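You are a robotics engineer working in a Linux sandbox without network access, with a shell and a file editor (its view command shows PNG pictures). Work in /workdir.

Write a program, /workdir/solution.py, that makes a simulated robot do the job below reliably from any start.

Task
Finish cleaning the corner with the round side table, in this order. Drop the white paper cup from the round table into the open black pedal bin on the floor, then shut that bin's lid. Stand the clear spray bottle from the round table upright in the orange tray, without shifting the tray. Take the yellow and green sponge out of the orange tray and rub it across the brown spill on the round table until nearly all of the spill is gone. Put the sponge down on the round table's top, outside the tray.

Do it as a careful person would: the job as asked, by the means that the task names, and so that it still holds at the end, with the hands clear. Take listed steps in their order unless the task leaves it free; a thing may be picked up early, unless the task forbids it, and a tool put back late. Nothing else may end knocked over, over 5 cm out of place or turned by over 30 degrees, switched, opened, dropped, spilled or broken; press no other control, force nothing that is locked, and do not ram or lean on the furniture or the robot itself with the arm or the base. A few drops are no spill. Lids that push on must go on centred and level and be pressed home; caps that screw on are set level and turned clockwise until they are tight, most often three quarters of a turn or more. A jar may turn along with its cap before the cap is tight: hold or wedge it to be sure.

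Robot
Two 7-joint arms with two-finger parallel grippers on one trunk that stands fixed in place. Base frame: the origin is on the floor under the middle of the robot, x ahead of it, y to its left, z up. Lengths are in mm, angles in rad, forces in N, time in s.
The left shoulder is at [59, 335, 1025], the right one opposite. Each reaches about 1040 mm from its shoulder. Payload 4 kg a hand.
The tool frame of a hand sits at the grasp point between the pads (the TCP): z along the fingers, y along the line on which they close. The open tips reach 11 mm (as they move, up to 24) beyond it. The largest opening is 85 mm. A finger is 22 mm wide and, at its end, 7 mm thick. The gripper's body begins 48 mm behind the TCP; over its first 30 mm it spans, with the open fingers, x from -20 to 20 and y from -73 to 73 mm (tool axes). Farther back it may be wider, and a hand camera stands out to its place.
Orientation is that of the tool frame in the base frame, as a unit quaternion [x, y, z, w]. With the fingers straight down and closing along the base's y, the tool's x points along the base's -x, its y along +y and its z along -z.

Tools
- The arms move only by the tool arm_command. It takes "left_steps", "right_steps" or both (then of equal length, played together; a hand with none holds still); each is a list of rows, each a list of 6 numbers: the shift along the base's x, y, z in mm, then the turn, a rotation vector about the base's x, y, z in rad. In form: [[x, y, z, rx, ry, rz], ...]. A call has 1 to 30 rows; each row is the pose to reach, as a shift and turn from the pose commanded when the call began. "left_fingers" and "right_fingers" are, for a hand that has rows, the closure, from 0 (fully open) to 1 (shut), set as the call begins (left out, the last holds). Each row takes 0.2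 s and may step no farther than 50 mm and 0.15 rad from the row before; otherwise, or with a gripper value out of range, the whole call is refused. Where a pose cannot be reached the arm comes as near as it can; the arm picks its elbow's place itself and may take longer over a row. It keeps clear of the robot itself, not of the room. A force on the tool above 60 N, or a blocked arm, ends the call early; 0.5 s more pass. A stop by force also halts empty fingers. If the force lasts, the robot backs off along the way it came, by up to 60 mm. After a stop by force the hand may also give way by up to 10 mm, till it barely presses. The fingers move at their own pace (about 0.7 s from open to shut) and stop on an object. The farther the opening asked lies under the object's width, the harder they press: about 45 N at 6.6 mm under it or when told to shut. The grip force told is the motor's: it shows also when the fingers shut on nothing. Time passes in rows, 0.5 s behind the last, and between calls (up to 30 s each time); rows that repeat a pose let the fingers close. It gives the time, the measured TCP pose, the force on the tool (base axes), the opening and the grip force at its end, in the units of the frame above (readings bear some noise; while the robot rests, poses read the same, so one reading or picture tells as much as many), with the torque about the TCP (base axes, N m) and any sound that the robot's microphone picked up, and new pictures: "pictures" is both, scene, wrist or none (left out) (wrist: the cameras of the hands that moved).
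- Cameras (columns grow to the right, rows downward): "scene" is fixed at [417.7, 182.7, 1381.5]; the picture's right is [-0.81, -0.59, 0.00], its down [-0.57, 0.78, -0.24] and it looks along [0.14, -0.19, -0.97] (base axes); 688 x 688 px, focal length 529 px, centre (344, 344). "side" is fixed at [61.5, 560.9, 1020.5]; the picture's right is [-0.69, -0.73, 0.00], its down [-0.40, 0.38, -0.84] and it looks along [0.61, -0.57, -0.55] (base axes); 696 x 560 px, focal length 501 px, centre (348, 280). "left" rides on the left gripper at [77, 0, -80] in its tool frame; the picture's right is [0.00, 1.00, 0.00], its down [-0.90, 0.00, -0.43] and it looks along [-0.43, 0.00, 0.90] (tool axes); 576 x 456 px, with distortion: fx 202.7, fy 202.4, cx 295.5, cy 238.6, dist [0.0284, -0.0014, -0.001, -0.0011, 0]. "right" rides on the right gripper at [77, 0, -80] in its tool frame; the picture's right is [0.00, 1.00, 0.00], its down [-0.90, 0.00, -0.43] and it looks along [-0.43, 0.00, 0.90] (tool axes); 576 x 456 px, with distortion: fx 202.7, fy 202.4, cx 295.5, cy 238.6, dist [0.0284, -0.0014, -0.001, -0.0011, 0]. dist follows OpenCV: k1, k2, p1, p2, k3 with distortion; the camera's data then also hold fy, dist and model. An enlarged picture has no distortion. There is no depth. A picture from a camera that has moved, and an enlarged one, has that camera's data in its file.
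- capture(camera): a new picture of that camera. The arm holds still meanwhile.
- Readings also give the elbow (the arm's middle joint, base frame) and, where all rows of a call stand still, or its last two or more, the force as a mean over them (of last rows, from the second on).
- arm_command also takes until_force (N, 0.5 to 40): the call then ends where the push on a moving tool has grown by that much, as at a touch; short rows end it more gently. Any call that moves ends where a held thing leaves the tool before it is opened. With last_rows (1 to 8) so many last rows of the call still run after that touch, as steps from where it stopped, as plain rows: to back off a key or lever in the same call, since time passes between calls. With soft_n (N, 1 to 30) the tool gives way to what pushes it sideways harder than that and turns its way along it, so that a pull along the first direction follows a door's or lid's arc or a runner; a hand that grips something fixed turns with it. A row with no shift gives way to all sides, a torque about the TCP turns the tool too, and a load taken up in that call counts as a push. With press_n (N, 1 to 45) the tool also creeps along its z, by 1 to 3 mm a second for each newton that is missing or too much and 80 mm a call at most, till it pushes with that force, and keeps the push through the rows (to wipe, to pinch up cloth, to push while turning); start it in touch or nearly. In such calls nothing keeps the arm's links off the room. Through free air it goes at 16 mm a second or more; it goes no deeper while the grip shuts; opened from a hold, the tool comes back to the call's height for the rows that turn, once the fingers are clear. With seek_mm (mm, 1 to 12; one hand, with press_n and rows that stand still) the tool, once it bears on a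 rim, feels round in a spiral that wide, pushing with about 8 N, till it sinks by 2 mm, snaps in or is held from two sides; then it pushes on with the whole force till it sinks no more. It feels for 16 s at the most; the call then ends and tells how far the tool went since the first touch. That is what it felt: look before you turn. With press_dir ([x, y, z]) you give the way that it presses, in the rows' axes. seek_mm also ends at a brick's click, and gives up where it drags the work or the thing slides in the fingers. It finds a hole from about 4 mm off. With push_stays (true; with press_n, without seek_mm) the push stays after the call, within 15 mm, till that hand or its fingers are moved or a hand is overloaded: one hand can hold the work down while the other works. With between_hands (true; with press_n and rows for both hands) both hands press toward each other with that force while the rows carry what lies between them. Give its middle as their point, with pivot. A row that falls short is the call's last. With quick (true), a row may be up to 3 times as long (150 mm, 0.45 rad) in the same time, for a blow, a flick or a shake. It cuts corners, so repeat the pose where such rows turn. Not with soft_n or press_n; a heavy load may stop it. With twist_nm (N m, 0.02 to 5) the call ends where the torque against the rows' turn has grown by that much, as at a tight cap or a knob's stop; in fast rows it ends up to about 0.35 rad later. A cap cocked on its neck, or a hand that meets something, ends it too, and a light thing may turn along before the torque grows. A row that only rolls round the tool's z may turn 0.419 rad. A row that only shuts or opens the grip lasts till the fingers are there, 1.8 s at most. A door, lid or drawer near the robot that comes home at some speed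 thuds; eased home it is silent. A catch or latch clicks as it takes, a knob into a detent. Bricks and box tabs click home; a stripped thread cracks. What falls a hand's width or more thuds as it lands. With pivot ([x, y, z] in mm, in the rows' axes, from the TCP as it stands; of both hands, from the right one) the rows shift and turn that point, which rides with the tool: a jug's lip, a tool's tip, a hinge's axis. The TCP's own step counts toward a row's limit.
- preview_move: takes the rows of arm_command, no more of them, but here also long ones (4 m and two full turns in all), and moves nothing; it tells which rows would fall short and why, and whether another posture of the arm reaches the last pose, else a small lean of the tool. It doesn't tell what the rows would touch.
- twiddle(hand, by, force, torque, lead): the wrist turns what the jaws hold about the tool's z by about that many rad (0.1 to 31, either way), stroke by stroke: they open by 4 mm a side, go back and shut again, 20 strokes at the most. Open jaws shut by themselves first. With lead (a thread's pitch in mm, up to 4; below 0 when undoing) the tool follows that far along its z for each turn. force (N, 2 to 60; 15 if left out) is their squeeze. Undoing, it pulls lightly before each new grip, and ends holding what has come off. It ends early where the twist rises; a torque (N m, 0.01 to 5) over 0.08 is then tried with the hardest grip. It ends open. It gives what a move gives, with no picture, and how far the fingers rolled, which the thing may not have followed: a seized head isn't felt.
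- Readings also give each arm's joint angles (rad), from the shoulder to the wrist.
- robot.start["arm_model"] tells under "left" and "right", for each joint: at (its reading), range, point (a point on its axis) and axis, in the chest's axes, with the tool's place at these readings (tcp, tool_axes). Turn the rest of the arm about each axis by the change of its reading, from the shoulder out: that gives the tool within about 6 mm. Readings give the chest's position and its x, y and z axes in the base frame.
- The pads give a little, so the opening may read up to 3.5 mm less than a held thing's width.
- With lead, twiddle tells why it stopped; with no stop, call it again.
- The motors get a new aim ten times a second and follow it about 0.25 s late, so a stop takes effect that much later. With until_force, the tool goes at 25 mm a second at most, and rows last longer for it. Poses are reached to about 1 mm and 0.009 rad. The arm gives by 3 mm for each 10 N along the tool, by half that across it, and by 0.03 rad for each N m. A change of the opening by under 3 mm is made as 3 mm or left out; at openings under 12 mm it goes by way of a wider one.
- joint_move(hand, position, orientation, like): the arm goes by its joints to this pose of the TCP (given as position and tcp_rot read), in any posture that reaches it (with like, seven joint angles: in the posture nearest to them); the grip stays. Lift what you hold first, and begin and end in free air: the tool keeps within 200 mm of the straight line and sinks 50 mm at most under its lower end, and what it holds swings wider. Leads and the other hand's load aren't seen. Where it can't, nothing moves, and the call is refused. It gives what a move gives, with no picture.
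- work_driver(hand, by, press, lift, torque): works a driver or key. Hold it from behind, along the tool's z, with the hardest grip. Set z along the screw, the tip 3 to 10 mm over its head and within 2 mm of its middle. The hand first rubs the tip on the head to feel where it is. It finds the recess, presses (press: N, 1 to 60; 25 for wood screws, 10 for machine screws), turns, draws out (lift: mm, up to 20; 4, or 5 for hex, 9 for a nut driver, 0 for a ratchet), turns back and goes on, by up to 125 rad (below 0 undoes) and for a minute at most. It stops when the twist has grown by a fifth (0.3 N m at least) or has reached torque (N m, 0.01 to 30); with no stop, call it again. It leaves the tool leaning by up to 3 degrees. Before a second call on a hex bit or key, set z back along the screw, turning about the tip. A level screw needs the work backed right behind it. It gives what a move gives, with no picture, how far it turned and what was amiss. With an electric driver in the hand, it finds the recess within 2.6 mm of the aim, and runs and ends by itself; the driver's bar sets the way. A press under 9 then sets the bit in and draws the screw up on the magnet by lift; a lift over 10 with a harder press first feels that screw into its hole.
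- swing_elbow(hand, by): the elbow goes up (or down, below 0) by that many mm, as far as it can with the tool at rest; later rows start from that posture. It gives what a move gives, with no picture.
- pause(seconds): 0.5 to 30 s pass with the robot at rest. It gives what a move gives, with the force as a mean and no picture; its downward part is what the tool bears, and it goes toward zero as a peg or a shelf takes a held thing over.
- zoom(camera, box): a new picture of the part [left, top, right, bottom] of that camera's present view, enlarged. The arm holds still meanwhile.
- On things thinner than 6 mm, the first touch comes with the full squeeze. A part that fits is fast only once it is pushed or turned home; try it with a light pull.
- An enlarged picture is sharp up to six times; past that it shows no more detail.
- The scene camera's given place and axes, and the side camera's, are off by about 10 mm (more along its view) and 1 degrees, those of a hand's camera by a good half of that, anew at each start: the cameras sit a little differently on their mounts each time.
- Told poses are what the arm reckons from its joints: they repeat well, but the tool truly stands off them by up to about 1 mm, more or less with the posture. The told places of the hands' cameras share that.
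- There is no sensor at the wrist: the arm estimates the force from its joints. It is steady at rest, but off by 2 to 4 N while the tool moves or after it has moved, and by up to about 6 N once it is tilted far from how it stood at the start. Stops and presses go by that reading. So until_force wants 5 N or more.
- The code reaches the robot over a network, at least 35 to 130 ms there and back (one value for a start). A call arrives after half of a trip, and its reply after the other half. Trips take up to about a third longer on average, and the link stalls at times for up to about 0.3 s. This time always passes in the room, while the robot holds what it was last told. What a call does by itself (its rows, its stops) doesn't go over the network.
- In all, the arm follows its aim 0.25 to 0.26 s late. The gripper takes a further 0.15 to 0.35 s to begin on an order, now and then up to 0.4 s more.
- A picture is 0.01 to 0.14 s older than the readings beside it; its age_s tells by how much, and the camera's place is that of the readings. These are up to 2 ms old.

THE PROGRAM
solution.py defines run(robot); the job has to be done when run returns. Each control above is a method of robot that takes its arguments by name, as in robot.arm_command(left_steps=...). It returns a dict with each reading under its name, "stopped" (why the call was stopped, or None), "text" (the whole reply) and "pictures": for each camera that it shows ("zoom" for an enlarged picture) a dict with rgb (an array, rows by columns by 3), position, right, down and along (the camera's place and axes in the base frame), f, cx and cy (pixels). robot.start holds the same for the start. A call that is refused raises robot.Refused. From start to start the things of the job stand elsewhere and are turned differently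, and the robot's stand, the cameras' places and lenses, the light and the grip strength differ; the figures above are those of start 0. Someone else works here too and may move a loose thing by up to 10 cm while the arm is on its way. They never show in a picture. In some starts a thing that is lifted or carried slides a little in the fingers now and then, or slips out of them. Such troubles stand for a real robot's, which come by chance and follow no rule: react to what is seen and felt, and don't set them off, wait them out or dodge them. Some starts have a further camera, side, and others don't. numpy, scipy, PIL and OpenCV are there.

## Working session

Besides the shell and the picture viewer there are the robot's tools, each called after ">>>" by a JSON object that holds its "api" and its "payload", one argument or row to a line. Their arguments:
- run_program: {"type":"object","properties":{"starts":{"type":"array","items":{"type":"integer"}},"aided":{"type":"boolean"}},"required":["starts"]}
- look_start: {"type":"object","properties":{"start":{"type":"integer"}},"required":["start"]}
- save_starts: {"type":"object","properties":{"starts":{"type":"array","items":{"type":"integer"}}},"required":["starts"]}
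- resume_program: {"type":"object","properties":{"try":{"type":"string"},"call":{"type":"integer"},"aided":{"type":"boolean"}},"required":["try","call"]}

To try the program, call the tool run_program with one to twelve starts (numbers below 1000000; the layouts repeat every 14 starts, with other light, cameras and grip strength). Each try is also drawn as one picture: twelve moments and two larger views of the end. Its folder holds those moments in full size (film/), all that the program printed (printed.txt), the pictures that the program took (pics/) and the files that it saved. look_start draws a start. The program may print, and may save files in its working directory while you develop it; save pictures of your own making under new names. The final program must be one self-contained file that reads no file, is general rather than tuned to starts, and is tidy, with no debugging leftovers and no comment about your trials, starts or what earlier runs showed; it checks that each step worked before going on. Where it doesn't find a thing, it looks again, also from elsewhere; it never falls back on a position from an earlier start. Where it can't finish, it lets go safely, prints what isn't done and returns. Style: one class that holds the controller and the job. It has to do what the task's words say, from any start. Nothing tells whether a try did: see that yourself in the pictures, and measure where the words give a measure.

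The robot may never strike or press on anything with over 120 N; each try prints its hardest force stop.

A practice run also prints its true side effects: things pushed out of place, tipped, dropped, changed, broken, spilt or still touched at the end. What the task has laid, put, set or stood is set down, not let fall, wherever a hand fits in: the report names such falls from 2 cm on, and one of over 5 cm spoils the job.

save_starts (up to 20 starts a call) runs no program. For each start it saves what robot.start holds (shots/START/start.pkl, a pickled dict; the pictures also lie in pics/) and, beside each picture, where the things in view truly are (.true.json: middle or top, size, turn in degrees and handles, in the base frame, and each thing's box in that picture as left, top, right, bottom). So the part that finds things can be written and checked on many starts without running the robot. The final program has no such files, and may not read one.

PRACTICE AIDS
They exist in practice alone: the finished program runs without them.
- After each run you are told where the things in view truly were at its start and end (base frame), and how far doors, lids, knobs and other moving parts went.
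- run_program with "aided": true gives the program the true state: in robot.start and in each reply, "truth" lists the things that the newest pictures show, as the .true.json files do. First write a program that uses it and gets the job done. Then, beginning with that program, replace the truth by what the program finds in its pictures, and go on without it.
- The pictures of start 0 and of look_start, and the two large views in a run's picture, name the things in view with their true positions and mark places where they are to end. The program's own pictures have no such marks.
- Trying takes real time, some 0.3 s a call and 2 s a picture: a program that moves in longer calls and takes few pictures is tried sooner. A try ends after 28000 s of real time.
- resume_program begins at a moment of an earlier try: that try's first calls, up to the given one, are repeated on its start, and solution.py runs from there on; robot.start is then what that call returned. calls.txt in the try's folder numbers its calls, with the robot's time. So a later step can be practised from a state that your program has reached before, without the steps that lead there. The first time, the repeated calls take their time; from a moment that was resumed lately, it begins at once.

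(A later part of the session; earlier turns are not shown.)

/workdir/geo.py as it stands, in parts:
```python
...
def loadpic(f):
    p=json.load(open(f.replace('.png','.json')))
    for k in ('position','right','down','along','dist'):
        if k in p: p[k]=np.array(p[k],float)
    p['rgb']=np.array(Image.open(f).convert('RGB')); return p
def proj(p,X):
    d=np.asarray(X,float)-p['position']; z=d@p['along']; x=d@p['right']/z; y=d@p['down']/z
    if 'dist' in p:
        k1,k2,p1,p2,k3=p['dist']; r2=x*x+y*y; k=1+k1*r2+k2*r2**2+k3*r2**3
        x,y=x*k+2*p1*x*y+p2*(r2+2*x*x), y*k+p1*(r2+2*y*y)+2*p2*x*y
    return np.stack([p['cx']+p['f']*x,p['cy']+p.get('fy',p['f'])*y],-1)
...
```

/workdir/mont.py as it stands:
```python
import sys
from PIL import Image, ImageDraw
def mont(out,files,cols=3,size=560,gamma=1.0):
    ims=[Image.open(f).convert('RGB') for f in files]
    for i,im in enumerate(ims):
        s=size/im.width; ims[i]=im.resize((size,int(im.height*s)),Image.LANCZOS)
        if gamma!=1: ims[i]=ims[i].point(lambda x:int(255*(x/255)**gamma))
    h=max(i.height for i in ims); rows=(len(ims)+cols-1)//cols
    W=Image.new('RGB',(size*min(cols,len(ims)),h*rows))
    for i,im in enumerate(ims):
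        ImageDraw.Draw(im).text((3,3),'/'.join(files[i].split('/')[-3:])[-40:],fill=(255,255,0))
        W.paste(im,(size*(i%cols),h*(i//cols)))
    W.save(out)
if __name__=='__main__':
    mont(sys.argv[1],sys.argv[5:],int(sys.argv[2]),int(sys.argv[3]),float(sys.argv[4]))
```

```bash
cd /workdir; ls runs/004_start0/pics/*.png; python3 mont.py v/a.png 3 620 0.55 runs/004_start0/pics/*zoom.png $(ls runs/004_start0/pics/*right.png | tail -1)
```

```text
runs/004_start0/pics/000_left.png
runs/004_start0/pics/000_right.png
runs/004_start0/pics/000_scene.png
runs/004_start0/pics/000_side.png
runs/004_start0/pics/004_zoom.png
runs/004_start0/pics/005_zoom.png
runs/004_start0/pics/007_zoom.png
runs/004_start0/pics/008_zoom.png
runs/004_start0/pics/011_zoom.png
runs/004_start0/pics/012_right.png
```

View /workdir/v/a.png

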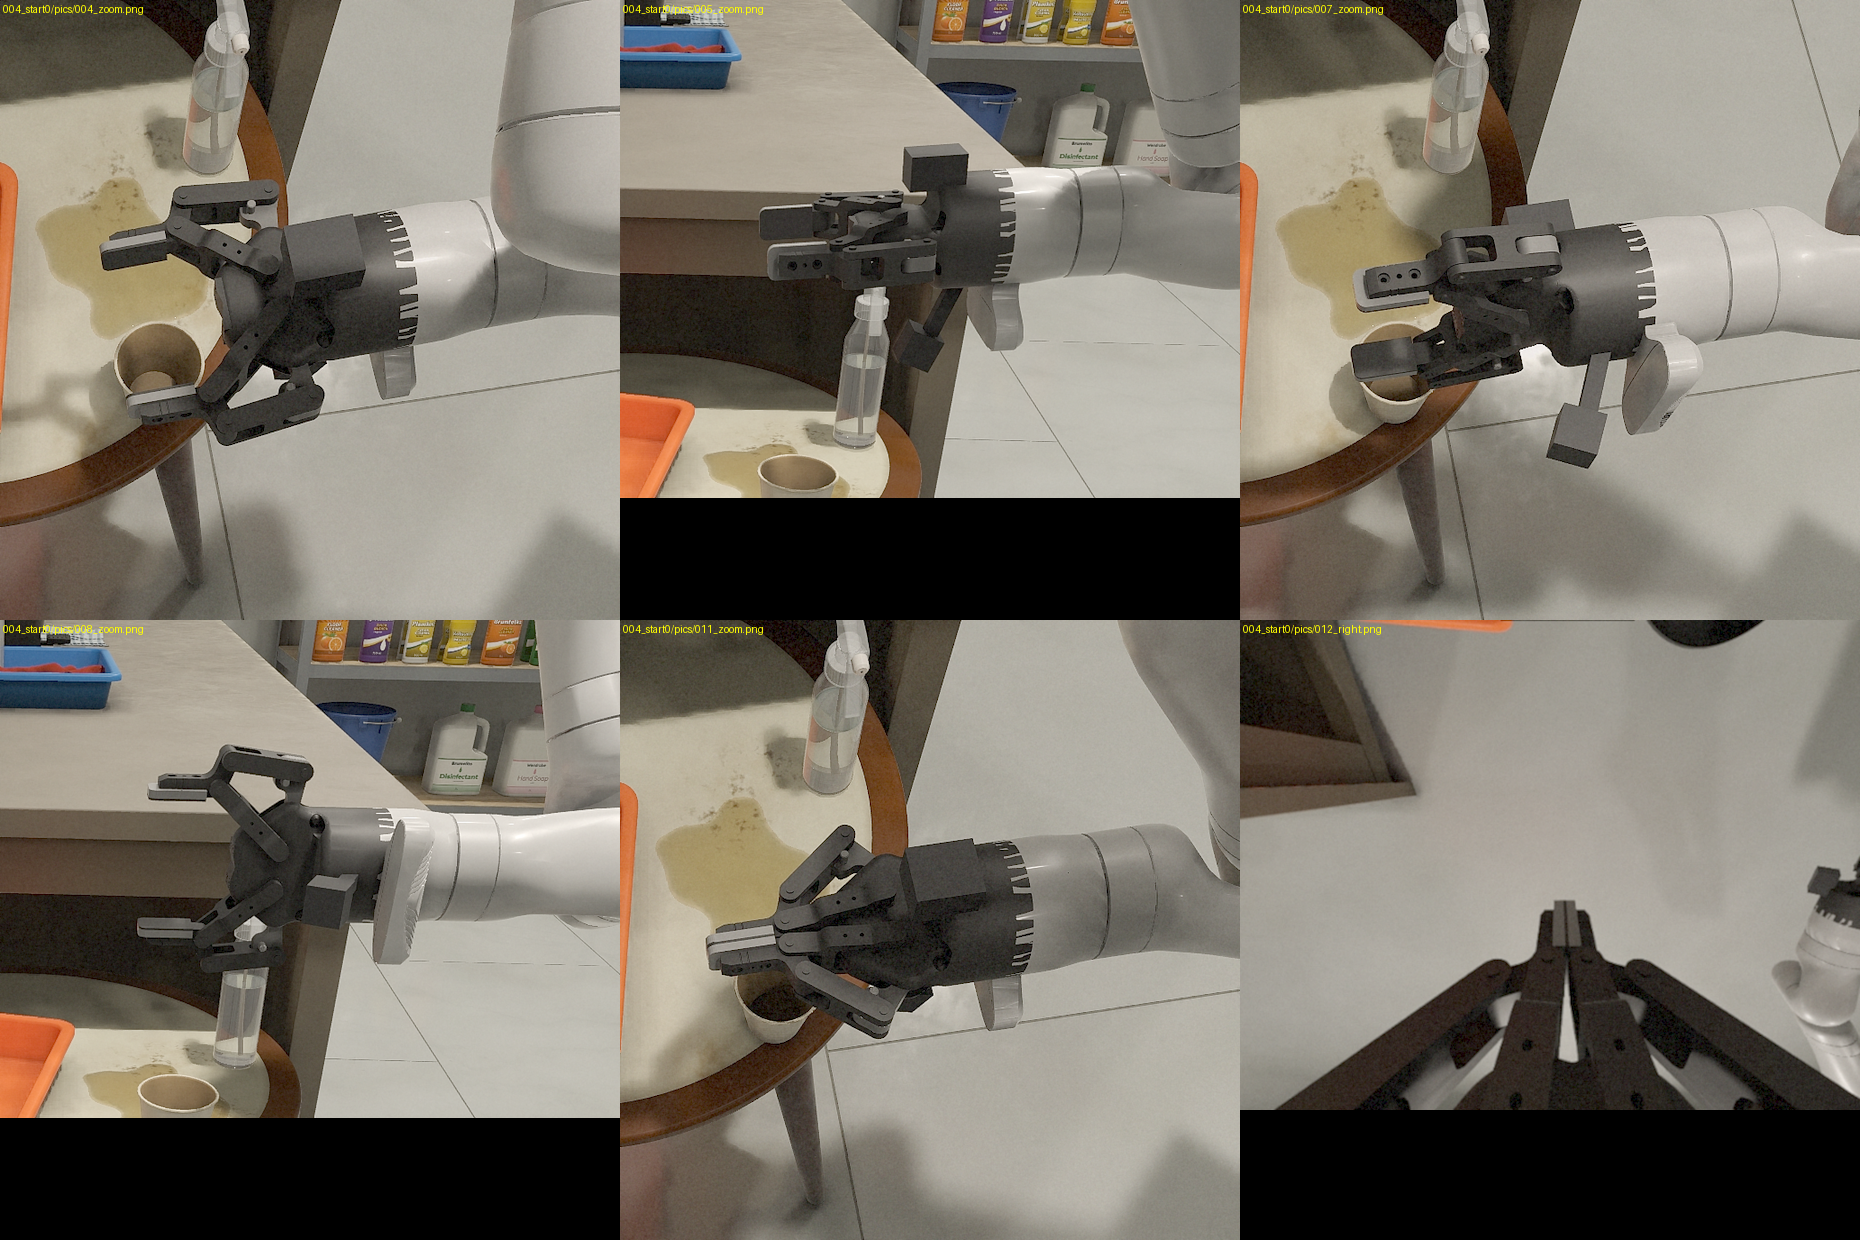

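```bash
cd /workdir; cat > t2.py <<'E'
from geo import *
from scipy.spatial.transform import Rotation as Rot
def tool(az,tilt): return Rot.from_euler('z',az,degrees=True)*Rot.from_euler('y',-tilt,degrees=True)*Rot.from_quat([0,1,0,0])
X=np.array([560,-50,800.]); outs=[]
for f,R,ax in (('005',tool(45,85),0),('004',tool(45,85),1),('007',tool(45,90)*Rot.from_euler('z',90,degrees=True),0),('008',tool(45,90)*Rot.from_euler('z',90,degrees=True),1)):
    p=loadpic(f'runs/004_start0/pics/{f}_zoom.png'); M=R.as_matrix()
    z,a=np.meshgrid(np.arange(40,-300,-.5),np.arange(-120,120,.5))
    uv=proj(p,X+z[...,None]*M[:,2]+a[...,None]*M[:,ax]).astype(np.float32)
    im=cv2.remap((255*(p['rgb']/255)**.55).astype(np.uint8),uv[...,0],uv[...,1],cv2.INTER_LINEAR)
    for zz in range(40,-300,-20):
        c=(40-zz)*2; cv2.line(im,(c,0),(c,479),(0,255,255) if zz==0 else (0,160,0),1); cv2.putText(im,str(zz),(c,10),0,.33,(255,255,0))
    for aa in range(-120,120,20):
        r=(aa+120)*2; cv2.line(im,(0,r),(679,r),(0,255,255) if aa==0 else (0,160,0),1); cv2.putText(im,str(aa),(0,r),0,.33,(255,255,0))
    outs.append(im)
Image.fromarray(np.vstack([np.hstack(outs[:2]),np.hstack(outs[2:])])).save('v/a.png')
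E
python3 t2.py
```

```text
(no output)
```

View /workdir/v/a.png

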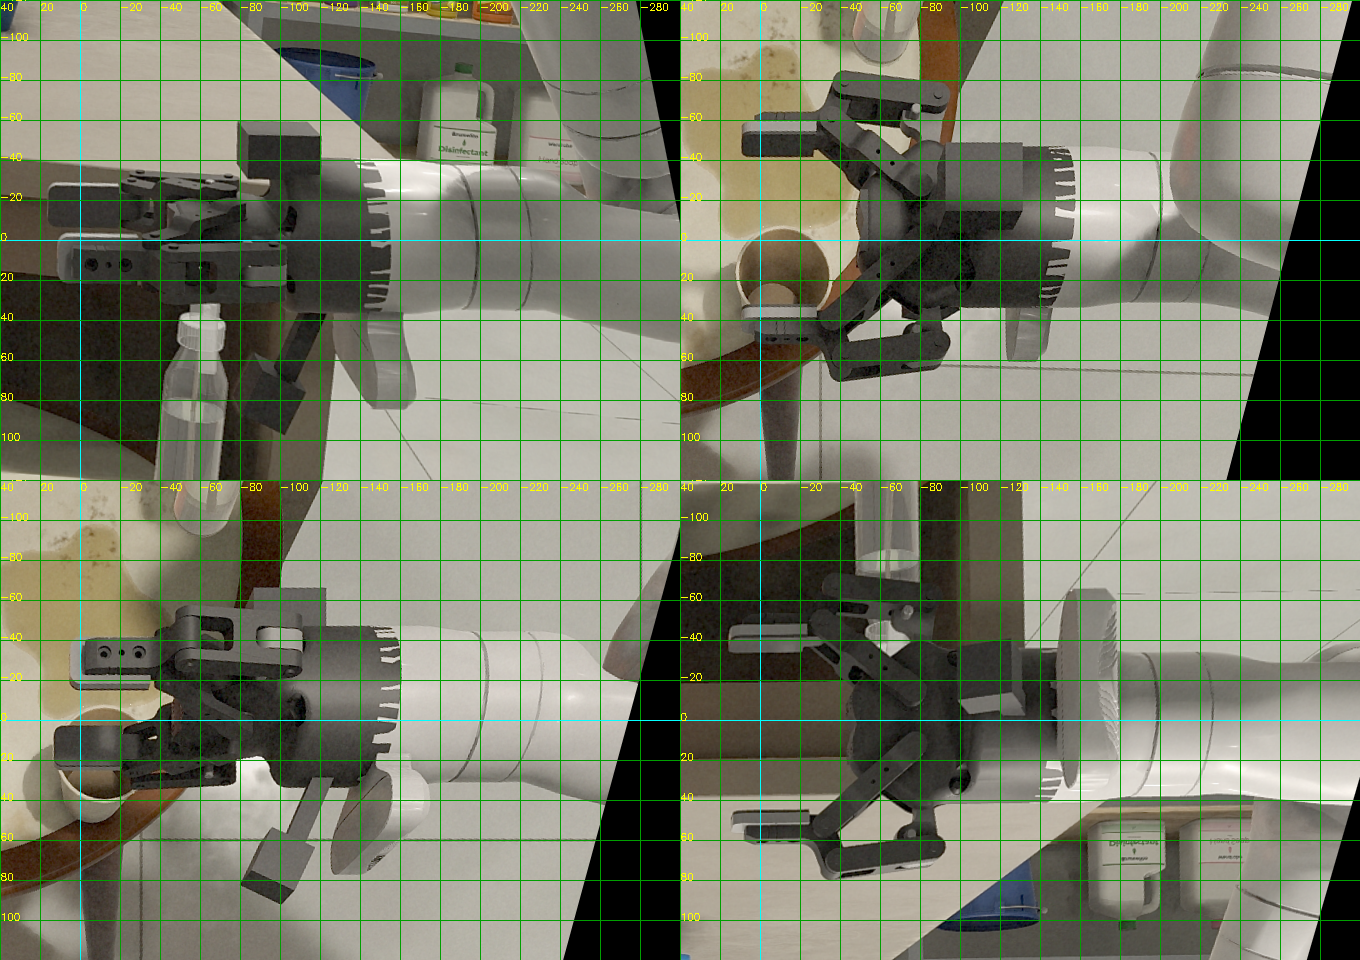

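```bash
cd /workdir
cat > exp_lib.py <<'E'
import numpy as np
from scipy.spatial.transform import Rotation as Rot
def proj(p,X):
    d=np.array(X,float)-p['position']; z=d@p['along']
    return p['cx']+p['f']*(d@p['right'])/z, p['cy']+p['f']*(d@p['down'])/z, z
def tool(az,tilt,flip=False):
    R=Rot.from_euler('z',az,degrees=True)*Rot.from_euler('y',-tilt,degrees=True)*Rot.from_quat([0,1,0,0])
    return R*Rot.from_euler('z',180,degrees=True) if flip else R
def dirv(a): return np.array([np.cos(np.radians(a)),np.sin(np.radians(a)),0])
Z=np.array([0,0,1.])
class C:
    def __init__(s,r):
        s.r=r; s.o=r.start; s.T={}; s.upd(s.o); s.cams=dict(r.start['pictures'])
    def upd(s,o):
        for t in o.get('truth',[]):
            n=t['name']
            if n=='round side table' and 'top' in t: n='spot'
            s.T[n]=t
    def pose(s,h): return np.array(s.o[h+'_position']),Rot.from_quat(s.o[h+'_tcp_rot'])
    def cmd(s,h,rows,**k):
        s.o=s.r.arm_command(**{h+'_steps':rows},**k); s.upd(s.o); s.say(h)
    def say(s,h):
        o=s.o; print(h[0],o['clock'],o['stopped'] or '',np.round(o[h+'_position']).astype(int),np.round(o[h+'_joint angles'],1),'F',o[h+'_wrist_force'],'w',o[h+'_grip_width'],o[h+'_grasp_force'],[l for l in o['text'].split('\n') if not l.startswith(('left_','right_','chest','clock','left joints','right joints'))])
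    def path(s,h,poses,step=40,**k):
        p0,R0=s.pose(h); rows=[]; a,A=p0,R0
        for p,R in poses:
            d=np.array(p)-a; w=(R*A.inv()).as_rotvec()
            n=int(max(np.linalg.norm(d)/step,np.linalg.norm(w)/.13))+1
            for i in range(n):
                t=(i+1)/n; rows.append(np.r_[a+d*t-p0,(Rot.from_rotvec(w*t)*A*R0.inv()).as_rotvec()].tolist())
            a,A=np.array(p),R
        s.cmd(h,rows,**k)
    def move(s,h,p,R=None,**k): s.path(h,[(p,R or s.pose(h)[1])],**k)
    def grip(s,h,w): s.cmd(h,[[0]*6],**{h+'_fingers':float(np.clip(1-w/85,0,1))})
    def cap(s,c):
        o=s.r.capture(camera=c); s.upd(o); s.cams[c]=o['pictures'][c]; return o
    def zoom(s,cam,X,r):
        if cam in('left','right'): s.cap(cam)
        p=s.cams[cam]; u,v,z=proj(p,X); h=r*p['f']/z; H,W=p['rgb'].shape[:2]
        try: s.upd(s.r.zoom(camera=cam,box=[max(0,int(u-h)),max(0,int(v-h)),min(W,int(u+h)),min(H,int(v+h))]))
        except s.r.Refused as e: print(e)
E
cat exp_lib.py > solution.py; cat >> solution.py <<'E'
def run(robot):
    c=C(robot); T=c.T
    c.move('left',[380,430,800],tool(0,0))
    cup=np.array(T['used paper cup']['centre']); pail=np.array(T['inner pail']['centre'])
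    R=tool(20,25); g=cup+[0,0,15]
    c.move('right',g-110*R.as_matrix()[:,2],R); c.zoom('right',g,100)
    c.move('right',g,R); c.cap('right')
    for w in (66,62,59,56): c.grip('right',w)
    c.zoom('side',g,100)
    c.move('right',g+[0,0,50],R); c.cap('right'); print(T['used paper cup'])
    R2=tool(50,35); q=np.r_[pail[:2],620]
    c.move('right',q,R2); q[2]=400; c.move('right',q,R2); c.cap('right'); c.cap('scene')
    c.grip('right',85); c.cap('right'); q[2]=650; c.move('right',q,R2); c.cap('right'); c.cap('scene')
    c.move('right',[420,-250,760],tool(0,0))
    lid=T['floor bin lid']; P=np.array(lid['pivot']); n=dirv(48); R=tool(48,20)
    def at(a,r,off): 
        a=np.radians(a); return P+r*(-n*np.cos(a)+Z*np.sin(a))+off*(n*np.sin(a)+Z*np.cos(a))
    c.move('left',at(98,330,-60),R,left_fingers=1); c.cap('left'); c.cap('scene')
    c.move('left',at(98,330,30),R)
    c.move('left',at(98,262,35),R,until_force=8); c.zoom('side',at(98,262,35),150)
    for a in (90,82,74,60,45,30,15):
        c.move('left',at(a,255,30),R,step=20); c.cap('scene'); print(a,T['floor bin lid']['now'])
    c.move('left',at(0,240,20),R,until_force=10); c.cap('scene'); print(T['floor bin lid'])
    c.move('left',at(0,200,250),R); c.cap('left'); c.cap('scene'); print(T['floor bin lid'])
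E
```

```text
(no output)
```

>>> {"api": "run_program", "payload": {
  "starts": [0],
  "aided": true
}}

```text
start 0: the program ran to its end; ended at 44 s after 48 calls; force stops 0; side effects: none; picture: runs/005_start0/film.png
truly, at the start (base frame, mm): used paper cup middle [580.0, -124.0, 556.0], turned -56.0 degrees; inner pail middle [536.0, 225.0, 173.0], turned -42.0 degrees; floor bin lid middle [653.0, 355.0, 427.0], turned to 98.0 degrees (shut 0.0, open 98.0); spray bottle middle [672.0, -332.0, 593.0], turned -45.0 degrees; orange tray top [800.0, -36.0, 524.0], turned -57.0 degrees; sponge middle [767.0, 14.0, 540.0]; round side table top [675.0, -220.0, 521.0], turned -45.0 degrees; spray head middle [666.0, -326.0, 618.0], turned -45.0 degrees; plastic tray middle [800.0, -36.0, 543.0], turned -57.0 degrees; round side table middle [813.0, -167.0, 261.0], turned -45.0 degrees
truly, at the end (base frame, mm): used paper cup middle [577.0, 242.0, 80.0], turned -72.0 degrees; inner pail middle [536.0, 225.0, 173.0], turned -42.0 degrees; floor bin lid middle [549.0, 240.0, 331.0], turned to -0.0 degrees (shut 0.0, open 98.0); spray bottle middle [672.0, -332.0, 593.0], turned -45.0 degrees; orange tray top [800.0, -36.0, 524.0], turned -57.0 degrees; sponge middle [767.0, 14.0, 540.0]; round side table top [675.0, -220.0, 521.0], turned -45.0 degrees; clear spray bottle trigger middle [653.0, -313.0, 672.0], turned to -0.0 degrees (shut 0.0, open 20.0); floor bin pail handle middle [499.0, 184.0, 291.0], turned to -0.0 degrees (shut 0.0, open 180.0); spray head middle [666.0, -326.0, 618.0], turned -45.0 degrees; plastic tray middle [800.0, -36.0, 543.0], turned -57.0 degrees; pedal bin middle [543.0, 232.0, 156.0], turned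 -42.0 degrees
truly, parts that move: floor bin lid turns from 0 (shut) to 98 (open) degrees: 98 at the start, -0 to 98 on the way, -0 at the end; clear spray bottle trigger turns from 0 (shut) to 20 (open) degrees: -0 at the start, -0 to -0 on the way, -0 at the end; floor bin pail handle turns from 0 (shut) to 180 (open) degrees: -0 at the start, -0 to -0 on the way, -0 at the end; floor bin pedal turns from 0 (shut) to 10 (open) degrees: -0 at the start, -0 to -0 on the way, -0 at the end
] F [0.4, -0.5, 2.1] w 55.3 2.0 []
{'name': 'used paper cup', 'centre': [580.0, -124.0, 605.0], 'size': [65.0, 62.0, 70.0], 'yaw': -55.0, 'tilt': 0, 'foot_top_z': [570.0, 640.0]}
r 13.8  [536 225 619] [ 0.9  1.3  0.2  1.4  0.8 -0.2  2.3] F [0.4, -0.6, 1.9] w 55.3 2.3 []
r 15.8  [536 225 400] [ 1.   1.8  0.2  0.9  0.6 -0.2  2.3] F [0.1, 0.7, 1.8] w 55.3 1.8 []
r 17.1  [536 224 400] [ 1.   1.8  0.2  0.9  0.6 -0.2  2.3] F [0.4, 0.6, 1.9] w 84.8 0.0 ['heard: thud']
r 19.3  [536 225 651] [ 0.9  1.2  0.1  1.4  0.8 -0.1  2.2] F [1.0, -0.3, 2.4] w 84.8 0.0 []
r 22.8  [ 419 -251  759] [-0.   0.7 -0.4  2.1  0.6  0.4  2.4] F [-0.9, -0.5, 1.7] w 84.8 0.0 []
l 25.1  [621 318 647] [0.3 1.1 0.1 1.7 0.6 0.3 1.5] F [-0.5, -0.8, -0.7] w 0.0 36.1 []
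l 26.4  [678 385 635] [0.1 1.2 0.  1.4 0.6 0.4 1.7] F [-0.3, 1.4, -1.6] w 0.0 36.1 []
l 29.7  [677 381 567] [0.1 1.3 0.1 1.4 0.7 0.3 1.6] F [-0.7, 0.7, -0.5] w 0.0 36.5 []
l 30.9  [650 350 568] [0.2 1.3 0.1 1.5 0.7 0.3 1.5] F [-0.8, 0.0, -0.1] w 0.0 34.8 []
90 89.3
l 32.0  [625 323 569] [0.3 1.3 0.2 1.6 0.6 0.2 1.4] F [-0.3, -0.1, 0.4] w 0.0 36.0 []
82 80.6
l 33.0  [602 298 565] [0.4 1.3 0.2 1.6 0.6 0.2 1.4] F [0.5, 0.0, -0.4] w 0.0 36.6 []
74 43.0
l 34.5  [561 252 548] [0.6 1.3 0.3 1.7 0.6 0.1 1.3] F [-0.8, 1.2, -0.2] w 0.0 36.2 ['heard: thud']
60 -0.0
l 36.0  [522 210 513] [0.7 1.4 0.3 1.7 0.5 0.  1.2] F [-1.0, -0.6, 0.4] w 0.0 36.0 []
45 -0.0
l 37.4  [492 174 466] [0.8 1.5 0.3 1.7 0.4 0.  1.1] F [-0.1, -0.6, -0.6] w 0.0 36.0 []
30 -0.0
l 39.0  [469 152 407] [0.9 1.6 0.3 1.5 0.4 0.  1. ] F [0.6, 0.2, -0.6] w 0.0 36.2 []
15 -0.0
l 41.8 stopped in row 2 (left hand): the force on the tool changed by as much as was asked; the commanded pose now lies on the row's line, as far along as the tool got [468 150 365] [0.9 1.7 0.3 1.4 0.4 0.1 1. ] F [-1.2, 0.3, 2.0] w 0.0 36.0 ["stopped in row 2 (left hand): the force on the tool changed by as much as was asked; the commanded pose now lies on the row's line, as far along as the tool got"]
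{'name': 'floor bin lid', 'centre': [549.0, 240.0, 331.0], 'handles': [[449.0, 128.0, 317.0]], 'moves': 'turns', 'axis': [-0.75, 0.67, 0.0], 'pivot': [629.0, 329.0, 312.0], 'now': -0.0, 'shut_open': [0.0, 98.0]}
l 43.8  [495 180 563] [0.8 1.3 0.3 1.8 0.5 0.1 1.1] F [-0.8, 0.9, -1.4] w 0.0 36.2 []
{'name': 'floor bin lid', 'centre': [549.0, 240.0, 331.0], 'handles': [[449.0, 128.0, 317.0]], 'moves': 'turns', 'axis': [-0.75, 0.67, 0.0], 'pivot': [629.0, 329.0, 312.0], 'now': -0.0, 'shut_open': [0.0, 98.0]}
```

```bash
cd /workdir; head -12 runs/005_start0/printed.txt | cut -c1-200; ls runs/005_start0/pics/*.png | xargs -n1 basename | tr '\n' ' '; R=runs/005_start0/pics; python3 mont.py v/a.png 4 470 0.7 $(ls $R/*.png | grep -v 000_ | grep -v scene) $(ls $R/*scene.png | tail -1)
```

```text
l 2.3  [380 430 800] [-0.8  0.6 -0.7  2.2  0.7  0.6  2.7] F [0.6, -0.7, -0.2] w 85.2 0.1 []
r 4.3  [ 536 -141  670] [ 0.7  1.   0.4  2.1  0.7 -0.4  2.3] F [-0.5, 0.1, 1.7] w 85.2 0.1 []
r 5.6  [ 580 -123  571] [ 0.7  1.3  0.4  1.8  0.6 -0.4  2.2] F [-0.5, 0.0, 1.5] w 85.2 0.0 []
r 6.8  [ 580 -123  571] [ 0.7  1.3  0.4  1.8  0.6 -0.5  2.2] F [-0.5, 0.0, 1.5] w 66.5 0.0 []
r 7.8  [ 580 -123  571] [ 0.7  1.3  0.4  1.8  0.6 -0.5  2.2] F [-0.5, 0.0, 1.5] w 62.4 0.1 []
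r 9.1  [ 580 -123  571] [ 0.7  1.3  0.4  1.8  0.6 -0.5  2.2] F [-0.7, 0.0, 2.0] w 59.7 0.5 []
r 10.2  [ 580 -124  572] [ 0.7  1.3  0.4  1.8  0.6 -0.5  2.2] F [-0.8, -0.2, 2.8] w 54.7 2.4 []
r 11.4  [ 581 -124  620] [ 0.6  1.1  0.4  1.9  0.7 -0.4  2.2] F [0.4, -0.5, 2.1] w 55.3 2.0 []
{'name': 'used paper cup', 'centre': [580.0, -124.0, 605.0], 'size': [65.0, 62.0, 70.0], 'yaw': -55.0, 'tilt': 0, 'foot_top_z': [570.0, 640.0]}
r 13.8  [536 225 619] [ 0.9  1.3  0.2  1.4  0.8 -0.2  2.3] F [0.4, -0.6, 1.9] w 55.3 2.3 []
r 15.8  [536 225 400] [ 1.   1.8  0.2  0.9  0.6 -0.2  2.3] F [0.1, 0.7, 1.8] w 55.3 1.8 []
r 17.1  [536 224 400] [ 1.   1.8  0.2  0.9  0.6 -0.2  2.3] F [0.4, 0.6, 1.9] w 84.8 0.0 ['heard: thud']
000_left.png 000_right.png 000_scene.png 000_side.png 003_right.png 004_zoom.png 007_right.png 012_zoom.png 015_right.png 018_right.png 019_scene.png 021_right.png 023_right.png 024_scene.png 028_left.png 029_scene.png 032_zoom.png 035_scene.png 037_scene.png 039_scene.png 041_scene.png 043_scene.png 045_scene.png 047_scene.png 049_scene.png 051_left.png 052_scene.png 
```

View /workdir/v/a.png

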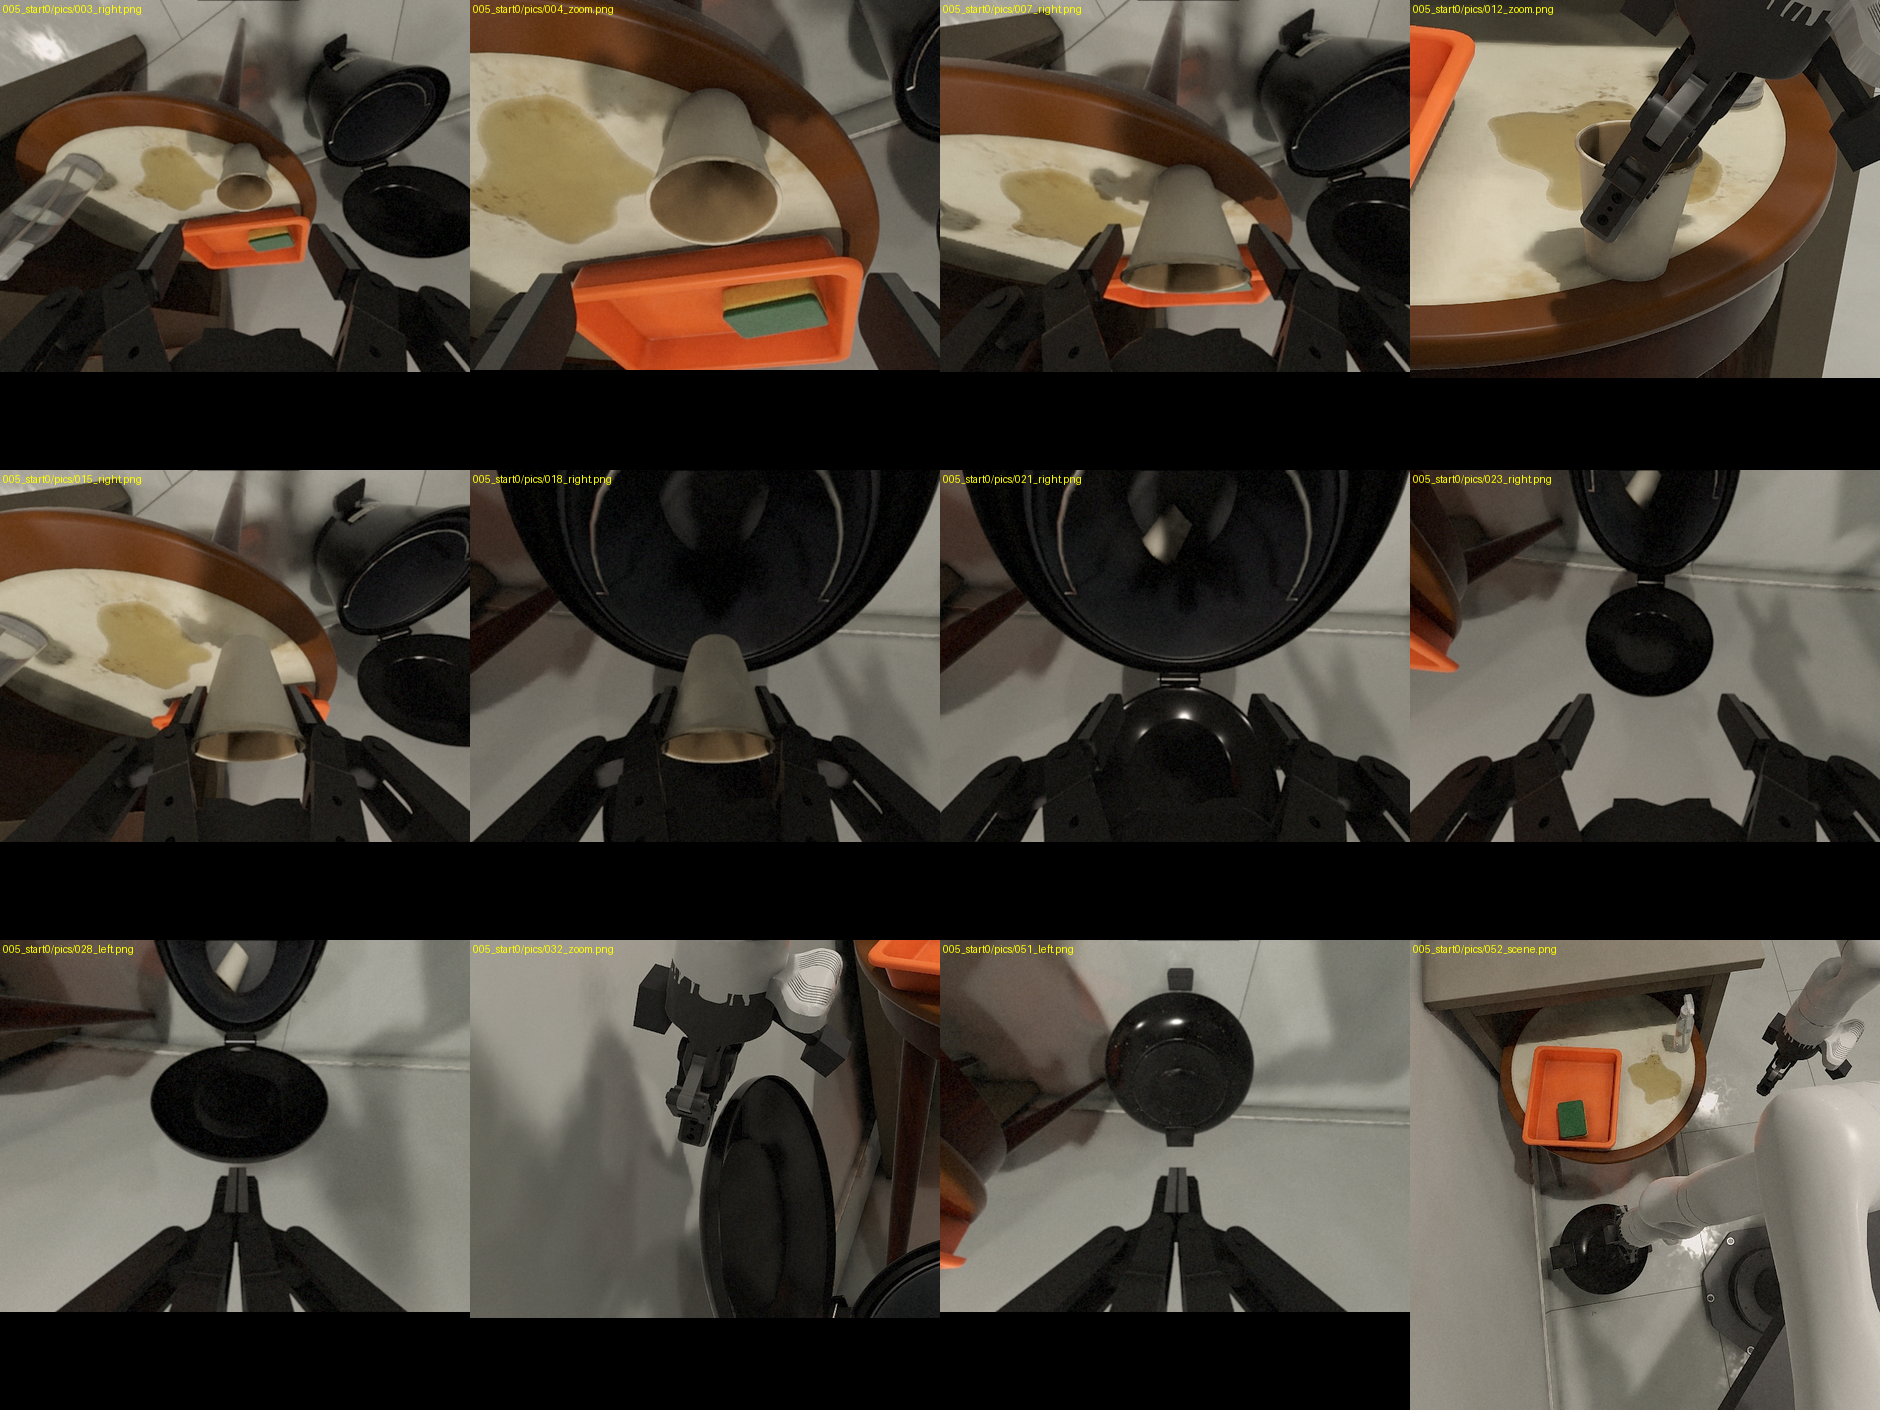

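```bash
cd /workdir
sed -i "s/,\[l for l in o\['text'\].split('\\\\n') if not l.startswith(('left_','right_','chest','clock','left joints','right joints'))\])/,[l for l in o['text'].split('\\\\n') if not l.startswith(('left_','right_','chest','clock','left joints','right joints','stopped'))])/" exp_lib.py
cat exp_lib.py > solution.py; cat >> solution.py <<'E'
def run(robot):
    c=C(robot); T=c.T
    c.move('left',[420,400,800],tool(0,0))
    b=np.array(T['spray bottle']['centre']); b[2]=608
    c.move('right',[450,-330,760],tool(0,20)*Rot.from_euler('z',-90,degrees=True))
    c.move('right',[450,-330,760],tool(0,50,True)); c.cap('right'); c.zoom('right',b,150)
    R=tool(-10,70,True); z=R.as_matrix()[:,2]; g=b-5*z
    c.move('right',g-130*dirv(-10)+Z*20,R); c.zoom('right',b,110)
    c.move('right',g,R); c.cap('right')
    c.grip('right',38); c.zoom('side',b,150)
    c.move('right',g+Z*15,R); c.cap('right')
    tr=np.array(T['orange tray']['top']); q=tr+62*dirv(-57)-25*dirv(33); q[2]=611
    R2=tool(10,70,True); g2=q-5*R2.as_matrix()[:,2]
    c.path('right',[(g-40*dirv(-45)+Z*70,R),(g2+Z*70-20*dirv(-45),R2),(g2+Z*12,R2)]); c.cap('right'); c.zoom('side',q,150)
    c.move('right',g2-Z*8,R2,until_force=5); c.cap('scene'); print(T['spray bottle'])
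    c.grip('right',85)
    c.path('right',[(g2-70*R2.as_matrix()[:,2],R2),(g2-150*dirv(10)+Z*120,R2)]); c.cap('right')
    c.move('right',[450,-330,760],tool(0,30,True)); c.cap('scene'); print(T['spray bottle'])
    # sponge with left
    s=np.array(T['sponge']['centre']); s[2]=553
    R=tool(-45,35); c.move('left',s+Z*100-30*dirv(-45),R,left_fingers=0); c.cap('left')
    c.move('left',s,R,step=20); c.zoom('side',s,100)
    for w in (60,56,52,48): c.grip('left',w)
    c.move('left',s+Z*8,R); c.zoom('side',s,100)
    s2=s+5*dirv(-57)-15*dirv(33); R=tool(0,35)
    c.move('left',s2+Z*8,R); c.move('left',s2,R); c.grip('left',85); c.move('left',s2+Z*100-30*dirv(0),R); c.cap('scene'); print(T['sponge'])
    c.move('left',[420,400,800],tool(0,0))
    c.move('right',s2+Z*110-50*dirv(0),tool(0,35,True)); c.cap('right')
    R=tool(0,35,True)
    c.move('right',s2,R,step=20); c.grip('right',48); c.zoom('side',s2,100)
    c.move('right',s2+Z*70,R); c.cap('right')
    sp=np.array(T['spot']['top']); a=sp+[0,0,50]
    c.path('right',[(s2+Z*70-120*dirv(0),R),(a+Z*50,R),(a,R)]); c.cap('scene')
    c.move('right',a-Z*35,R,until_force=6); c.zoom('side',a,100); print(T['sponge'])
E
```

```text
(no output)
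```

>>> {"api": "run_program", "payload": {
  "starts": [3],
  "aided": true
}}

```text
start 3: the program ran to its end; ended at 64 s after 52 calls; force stops 0; side effects: sponge is still touched; picture: runs/006_start3/film.png
truly, at the start (base frame, mm): used paper cup middle [625.0, -78.0, 556.0], turned -8.0 degrees; inner pail middle [571.0, 260.0, 173.0], turned -42.0 degrees; floor bin lid middle [688.0, 390.0, 427.0], turned to 98.0 degrees (shut 0.0, open 98.0); spray bottle middle [707.0, -297.0, 593.0], turned -45.0 degrees; orange tray top [835.0, 0.0, 524.0], turned -57.0 degrees; sponge middle [802.0, 50.0, 540.0]; round side table top [710.0, -185.0, 521.0], turned -45.0 degrees; clear spray bottle trigger middle [689.0, -278.0, 672.0], turned to -0.0 degrees (shut 0.0, open 20.0); spray head middle [701.0, -291.0, 618.0], turned -45.0 degrees; plastic tray middle [835.0, 0.0, 543.0], turned -57.0 degrees; round side table middle [848.0, -132.0, 261.0], turned -45.0 degrees
truly, at the end (base frame, mm): used paper cup middle [619.0, -106.0, 556.0], turned -50.0 degrees; inner pail middle [571.0, 260.0, 173.0], turned -42.0 degrees; floor bin lid middle [688.0, 390.0, 427.0], turned to 98.0 degrees (shut 0.0, open 98.0); spray bottle middle [848.0, -66.0, 596.0], turned -26.0 degrees; orange tray top [835.0, -1.0, 524.0], turned -57.0 degrees; sponge middle [719.0, -181.0, 541.0]; round side table top [710.0, -185.0, 521.0], turned -45.0 degrees; round side table middle [848.0, -132.0, 261.0], turned -45.0 degrees; clear spray bottle trigger middle [824.0, -54.0, 675.0], turned to -0.0 degrees (shut 0.0, open 20.0); spray head middle [840.0, -62.0, 621.0], turned -26.0 degrees; plastic tray middle [835.0, -1.0, 543.0], turned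 -57.0 degrees
truly, parts that move: floor bin lid turns from 0 (shut) to 98 (open) degrees: 98 at the start, 98 to 98 on the way, 98 at the end; clear spray bottle trigger turns from 0 (shut) to 20 (open) degrees: -0 at the start, -0 to -0 on the way, -0 at the end; floor bin pail handle turns from 0 (shut) to 180 (open) degrees: -0 at the start, -0 to -0 on the way, -0 at the end
'tilt': 0, 'foot_top_z': [524.0, 669.0]}
l 30.2  [781  71 653] [-0.1  1.5 -0.9  1.1  1.2  0.4  3.1] F [-0.2, 1.9, -0.3] w 85.3 0.1 []
l 32.0  [796  57 583] [-0.1  1.8 -1.3  0.9  1.6  0.6  3.1] F [0.1, 0.6, -0.1] w 85.3 0.1 ['left hand out of reach, approached as far as the arm can: row 5 (row 5: joint 7 at its end (1 is at the shoulder); short by 14.0 mm and 0.0 rad)']
l 33.5  [796  57 584] [-0.1  1.8 -1.3  0.9  1.6  0.6  3.1] F [-0.3, 1.3, 0.0] w 60.5 0.0 []
l 34.6  [796  57 584] [-0.1  1.8 -1.3  0.9  1.6  0.6  3.1] F [-0.2, 1.3, -0.1] w 56.5 0.0 []
l 35.6  [796  57 584] [-0.1  1.8 -1.3  0.9  1.6  0.6  3.1] F [-0.2, 1.2, 0.0] w 52.5 0.1 []
l 36.8  [796  57 584] [-0.1  1.8 -1.3  0.9  1.6  0.6  3.1] F [-0.2, 1.4, 0.0] w 48.3 0.1 []
l 37.7  [796  57 580] [-0.1  1.8 -1.3  0.9  1.6  0.6  3.1] F [0.1, 0.1, -0.2] w 48.3 0.1 ['left hand out of reach, approached as far as the arm can: row 1 (row 1: joint 7 at its end (1 is at the shoulder); short by 22.0 mm and 0.017 rad)']
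l 39.9  [794  39 567] [ 0.1  1.8 -1.2  0.9  2.2  0.9  1.7] F [-1.0, 1.8, 5.8] w 48.7 1.2 []
l 40.7  [795  37 560] [ 0.1  1.8 -1.2  0.9  2.2  0.9  1.7] F [-1.0, 1.6, 13.0] w 50.0 3.2 []
l 43.5  [798  37 569] [ 0.1  1.8 -1.2  0.9  2.2  0.9  1.7] F [-0.9, -0.2, -0.1] w 85.3 0.0 []
l 44.8  [754  38 631] [ 0.1  1.7 -1.2  1.1  2.1  1.1  1.7] F [-0.5, -1.1, -1.7] w 85.3 0.1 []
{'name': 'sponge', 'centre': [791.0, 50.0, 540.0], 'corners': [[835.0, 82.0, 527.0], [745.0, 78.0, 553.0], [748.0, 18.0, 541.0], [837.0, 22.0, 553.0]], 'top_z': 556.0}
l 49.1  [421 399 800] [-1.   1.3 -1.5  2.1  1.3  1.4  2.1] F [0.0, -1.2, -0.6] w 85.3 0.1 []
r 52.6  [742  37 663] [ 0.9  1.4  0.7  1.1  2.6 -0.3  2.7] F [1.7, -3.5, 0.5] w 85.3 0.1 []
r 54.8  [792  38 555] [ 0.8  1.7  0.8  0.6  2.6 -0.5  2.6] F [1.1, -0.6, 1.0] w 85.3 0.1 []
r 56.5  [793  39 557] [ 0.8  1.7  0.8  0.7  2.6 -0.5  2.6] F [-0.1, -2.5, 4.9] w 49.6 5.6 []
r 58.3  [792  37 620] [ 0.8  1.5  0.7  0.8  2.6 -0.5  2.7] F [3.3, -3.2, -0.4] w 48.1 1.5 []
r 62.0  [ 710 -186  570] [0.4 1.3 0.2 1.5 2.9 0.3 3. ] F [1.7, -3.8, 2.8] w 48.1 1.6 []
r 63.7 stopped in row 1 (right hand): the force on the tool changed by as much as was asked; the commanded pose now lies on the row's line, as far along as the tool got [ 712 -186  559] [0.4 1.4 0.2 1.5 2.9 0.3 3. ] F [1.9, -5.0, 4.5] w 48.3 2.2 []
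{'name': 'sponge', 'centre': [719.0, -181.0, 541.0], 'corners': [[764.0, -151.0, 546.0], [678.0, -146.0, 547.0], [672.0, -211.0, 539.0], [762.0, -216.0, 537.0]], 'top_z': 565.0}
```

```bash
cd /workdir; head -16 runs/006_start3/printed.txt | cut -c1-220; R=runs/006_start3/pics; python3 mont.py v/a.png 5 400 0.75 $(ls $R/*.png | grep -v 000_ | head -20)
```

```text
l 2.0  [420 400 800] [-0.7  0.7 -0.8  2.1  0.8  0.7  2.6] F [1.6, -1.7, -0.6] w 85.3 0.0 []
r 5.3  [ 450 -330  760] [-0.4  0.7 -0.5  2.4  2.2  0.4  2.5] F [1.1, -1.0, -0.1] w 85.3 0.1 []
r 7.5  [ 451 -330  761] [-0.5  1.  -0.9  2.5  2.3  1.1  3. ] F [0.2, -1.5, 1.6] w 85.3 0.1 ['right hand out of reach, approached as far as the arm can: row 6 (row 6: joint 4, 7 at its end (1 is at the shoulder); short by
r 11.0  [ 574 -275  630] [0.5 1.6 0.1 2.1 2.5 1.6 2.7] F [0.1, -4.6, -0.4] w 85.3 0.0 []
r 12.8  [ 702 -296  610] [0.6 1.6 0.4 1.8 2.6 1.2 2.7] F [0.0, -4.7, 0.2] w 85.3 0.0 []
r 15.3  [ 702 -296  610] [0.6 1.6 0.4 1.8 2.6 1.2 2.7] F [-1.3, -6.2, 0.1] w 42.4 14.5 []
r 16.2  [ 702 -295  624] [0.6 1.6 0.4 1.8 2.6 1.2 2.6] F [1.5, -5.5, -1.2] w 42.4 14.6 []
r 19.0  [844 -66 625] [0.7 1.7 0.6 1.2 2.7 0.7 2.7] F [-0.7, -4.8, -1.6] w 42.4 14.4 []
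r 20.8 stopped in row 1 (right hand): the force on the tool changed by as much as was asked; the commanded pose now lies on the row's line, as far along as the tool got [843 -67 612] [0.7 1.7 0.6 1.2 2.7 0.7 2.7] F [0.0,
{'name': 'spray bottle', 'centre': [848.0, -66.0, 597.0], 'size': [43.0, 43.0, 145.0], 'yaw': -26.0, 'tilt': 0, 'foot_top_z': [524.0, 669.0]}
r 22.8  [843 -67 612] [0.7 1.7 0.6 1.2 2.7 0.7 2.7] F [0.2, -4.9, 0.4] w 85.3 0.0 []
r 24.6  [695 -93 733] [0.9 1.4 0.6 1.9 2.8 1.  2.5] F [-1.0, -6.1, -1.9] w 85.3 0.1 []
r 26.9  [ 497 -282  754] [0.2 0.8 0.  2.5 3.1 0.8 3.1] F [2.5, -3.6, 2.6] w 85.3 0.0 ['right hand out of reach, approached as far as the arm can: row 8 (row 8: joint 4, 5, 7 at its end (1 is at the shoulder); short by 29
{'name': 'spray bottle', 'centre': [848.0, -66.0, 596.0], 'size': [43.0, 43.0, 145.0], 'yaw': -26.0, 'tilt': 0, 'foot_top_z': [524.0, 669.0]}
l 30.2  [781  71 653] [-0.1  1.5 -0.9  1.1  1.2  0.4  3.1] F [-0.2, 1.9, -0.3] w 85.3 0.1 []
l 32.0  [796  57 583] [-0.1  1.8 -1.3  0.9  1.6  0.6  3.1] F [0.1, 0.6, -0.1] w 85.3 0.1 ['left hand out of reach, approached as far as the arm can: row 5 (row 5: joint 7 at its end (1 is at the shoulder); short by 14.0 
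```

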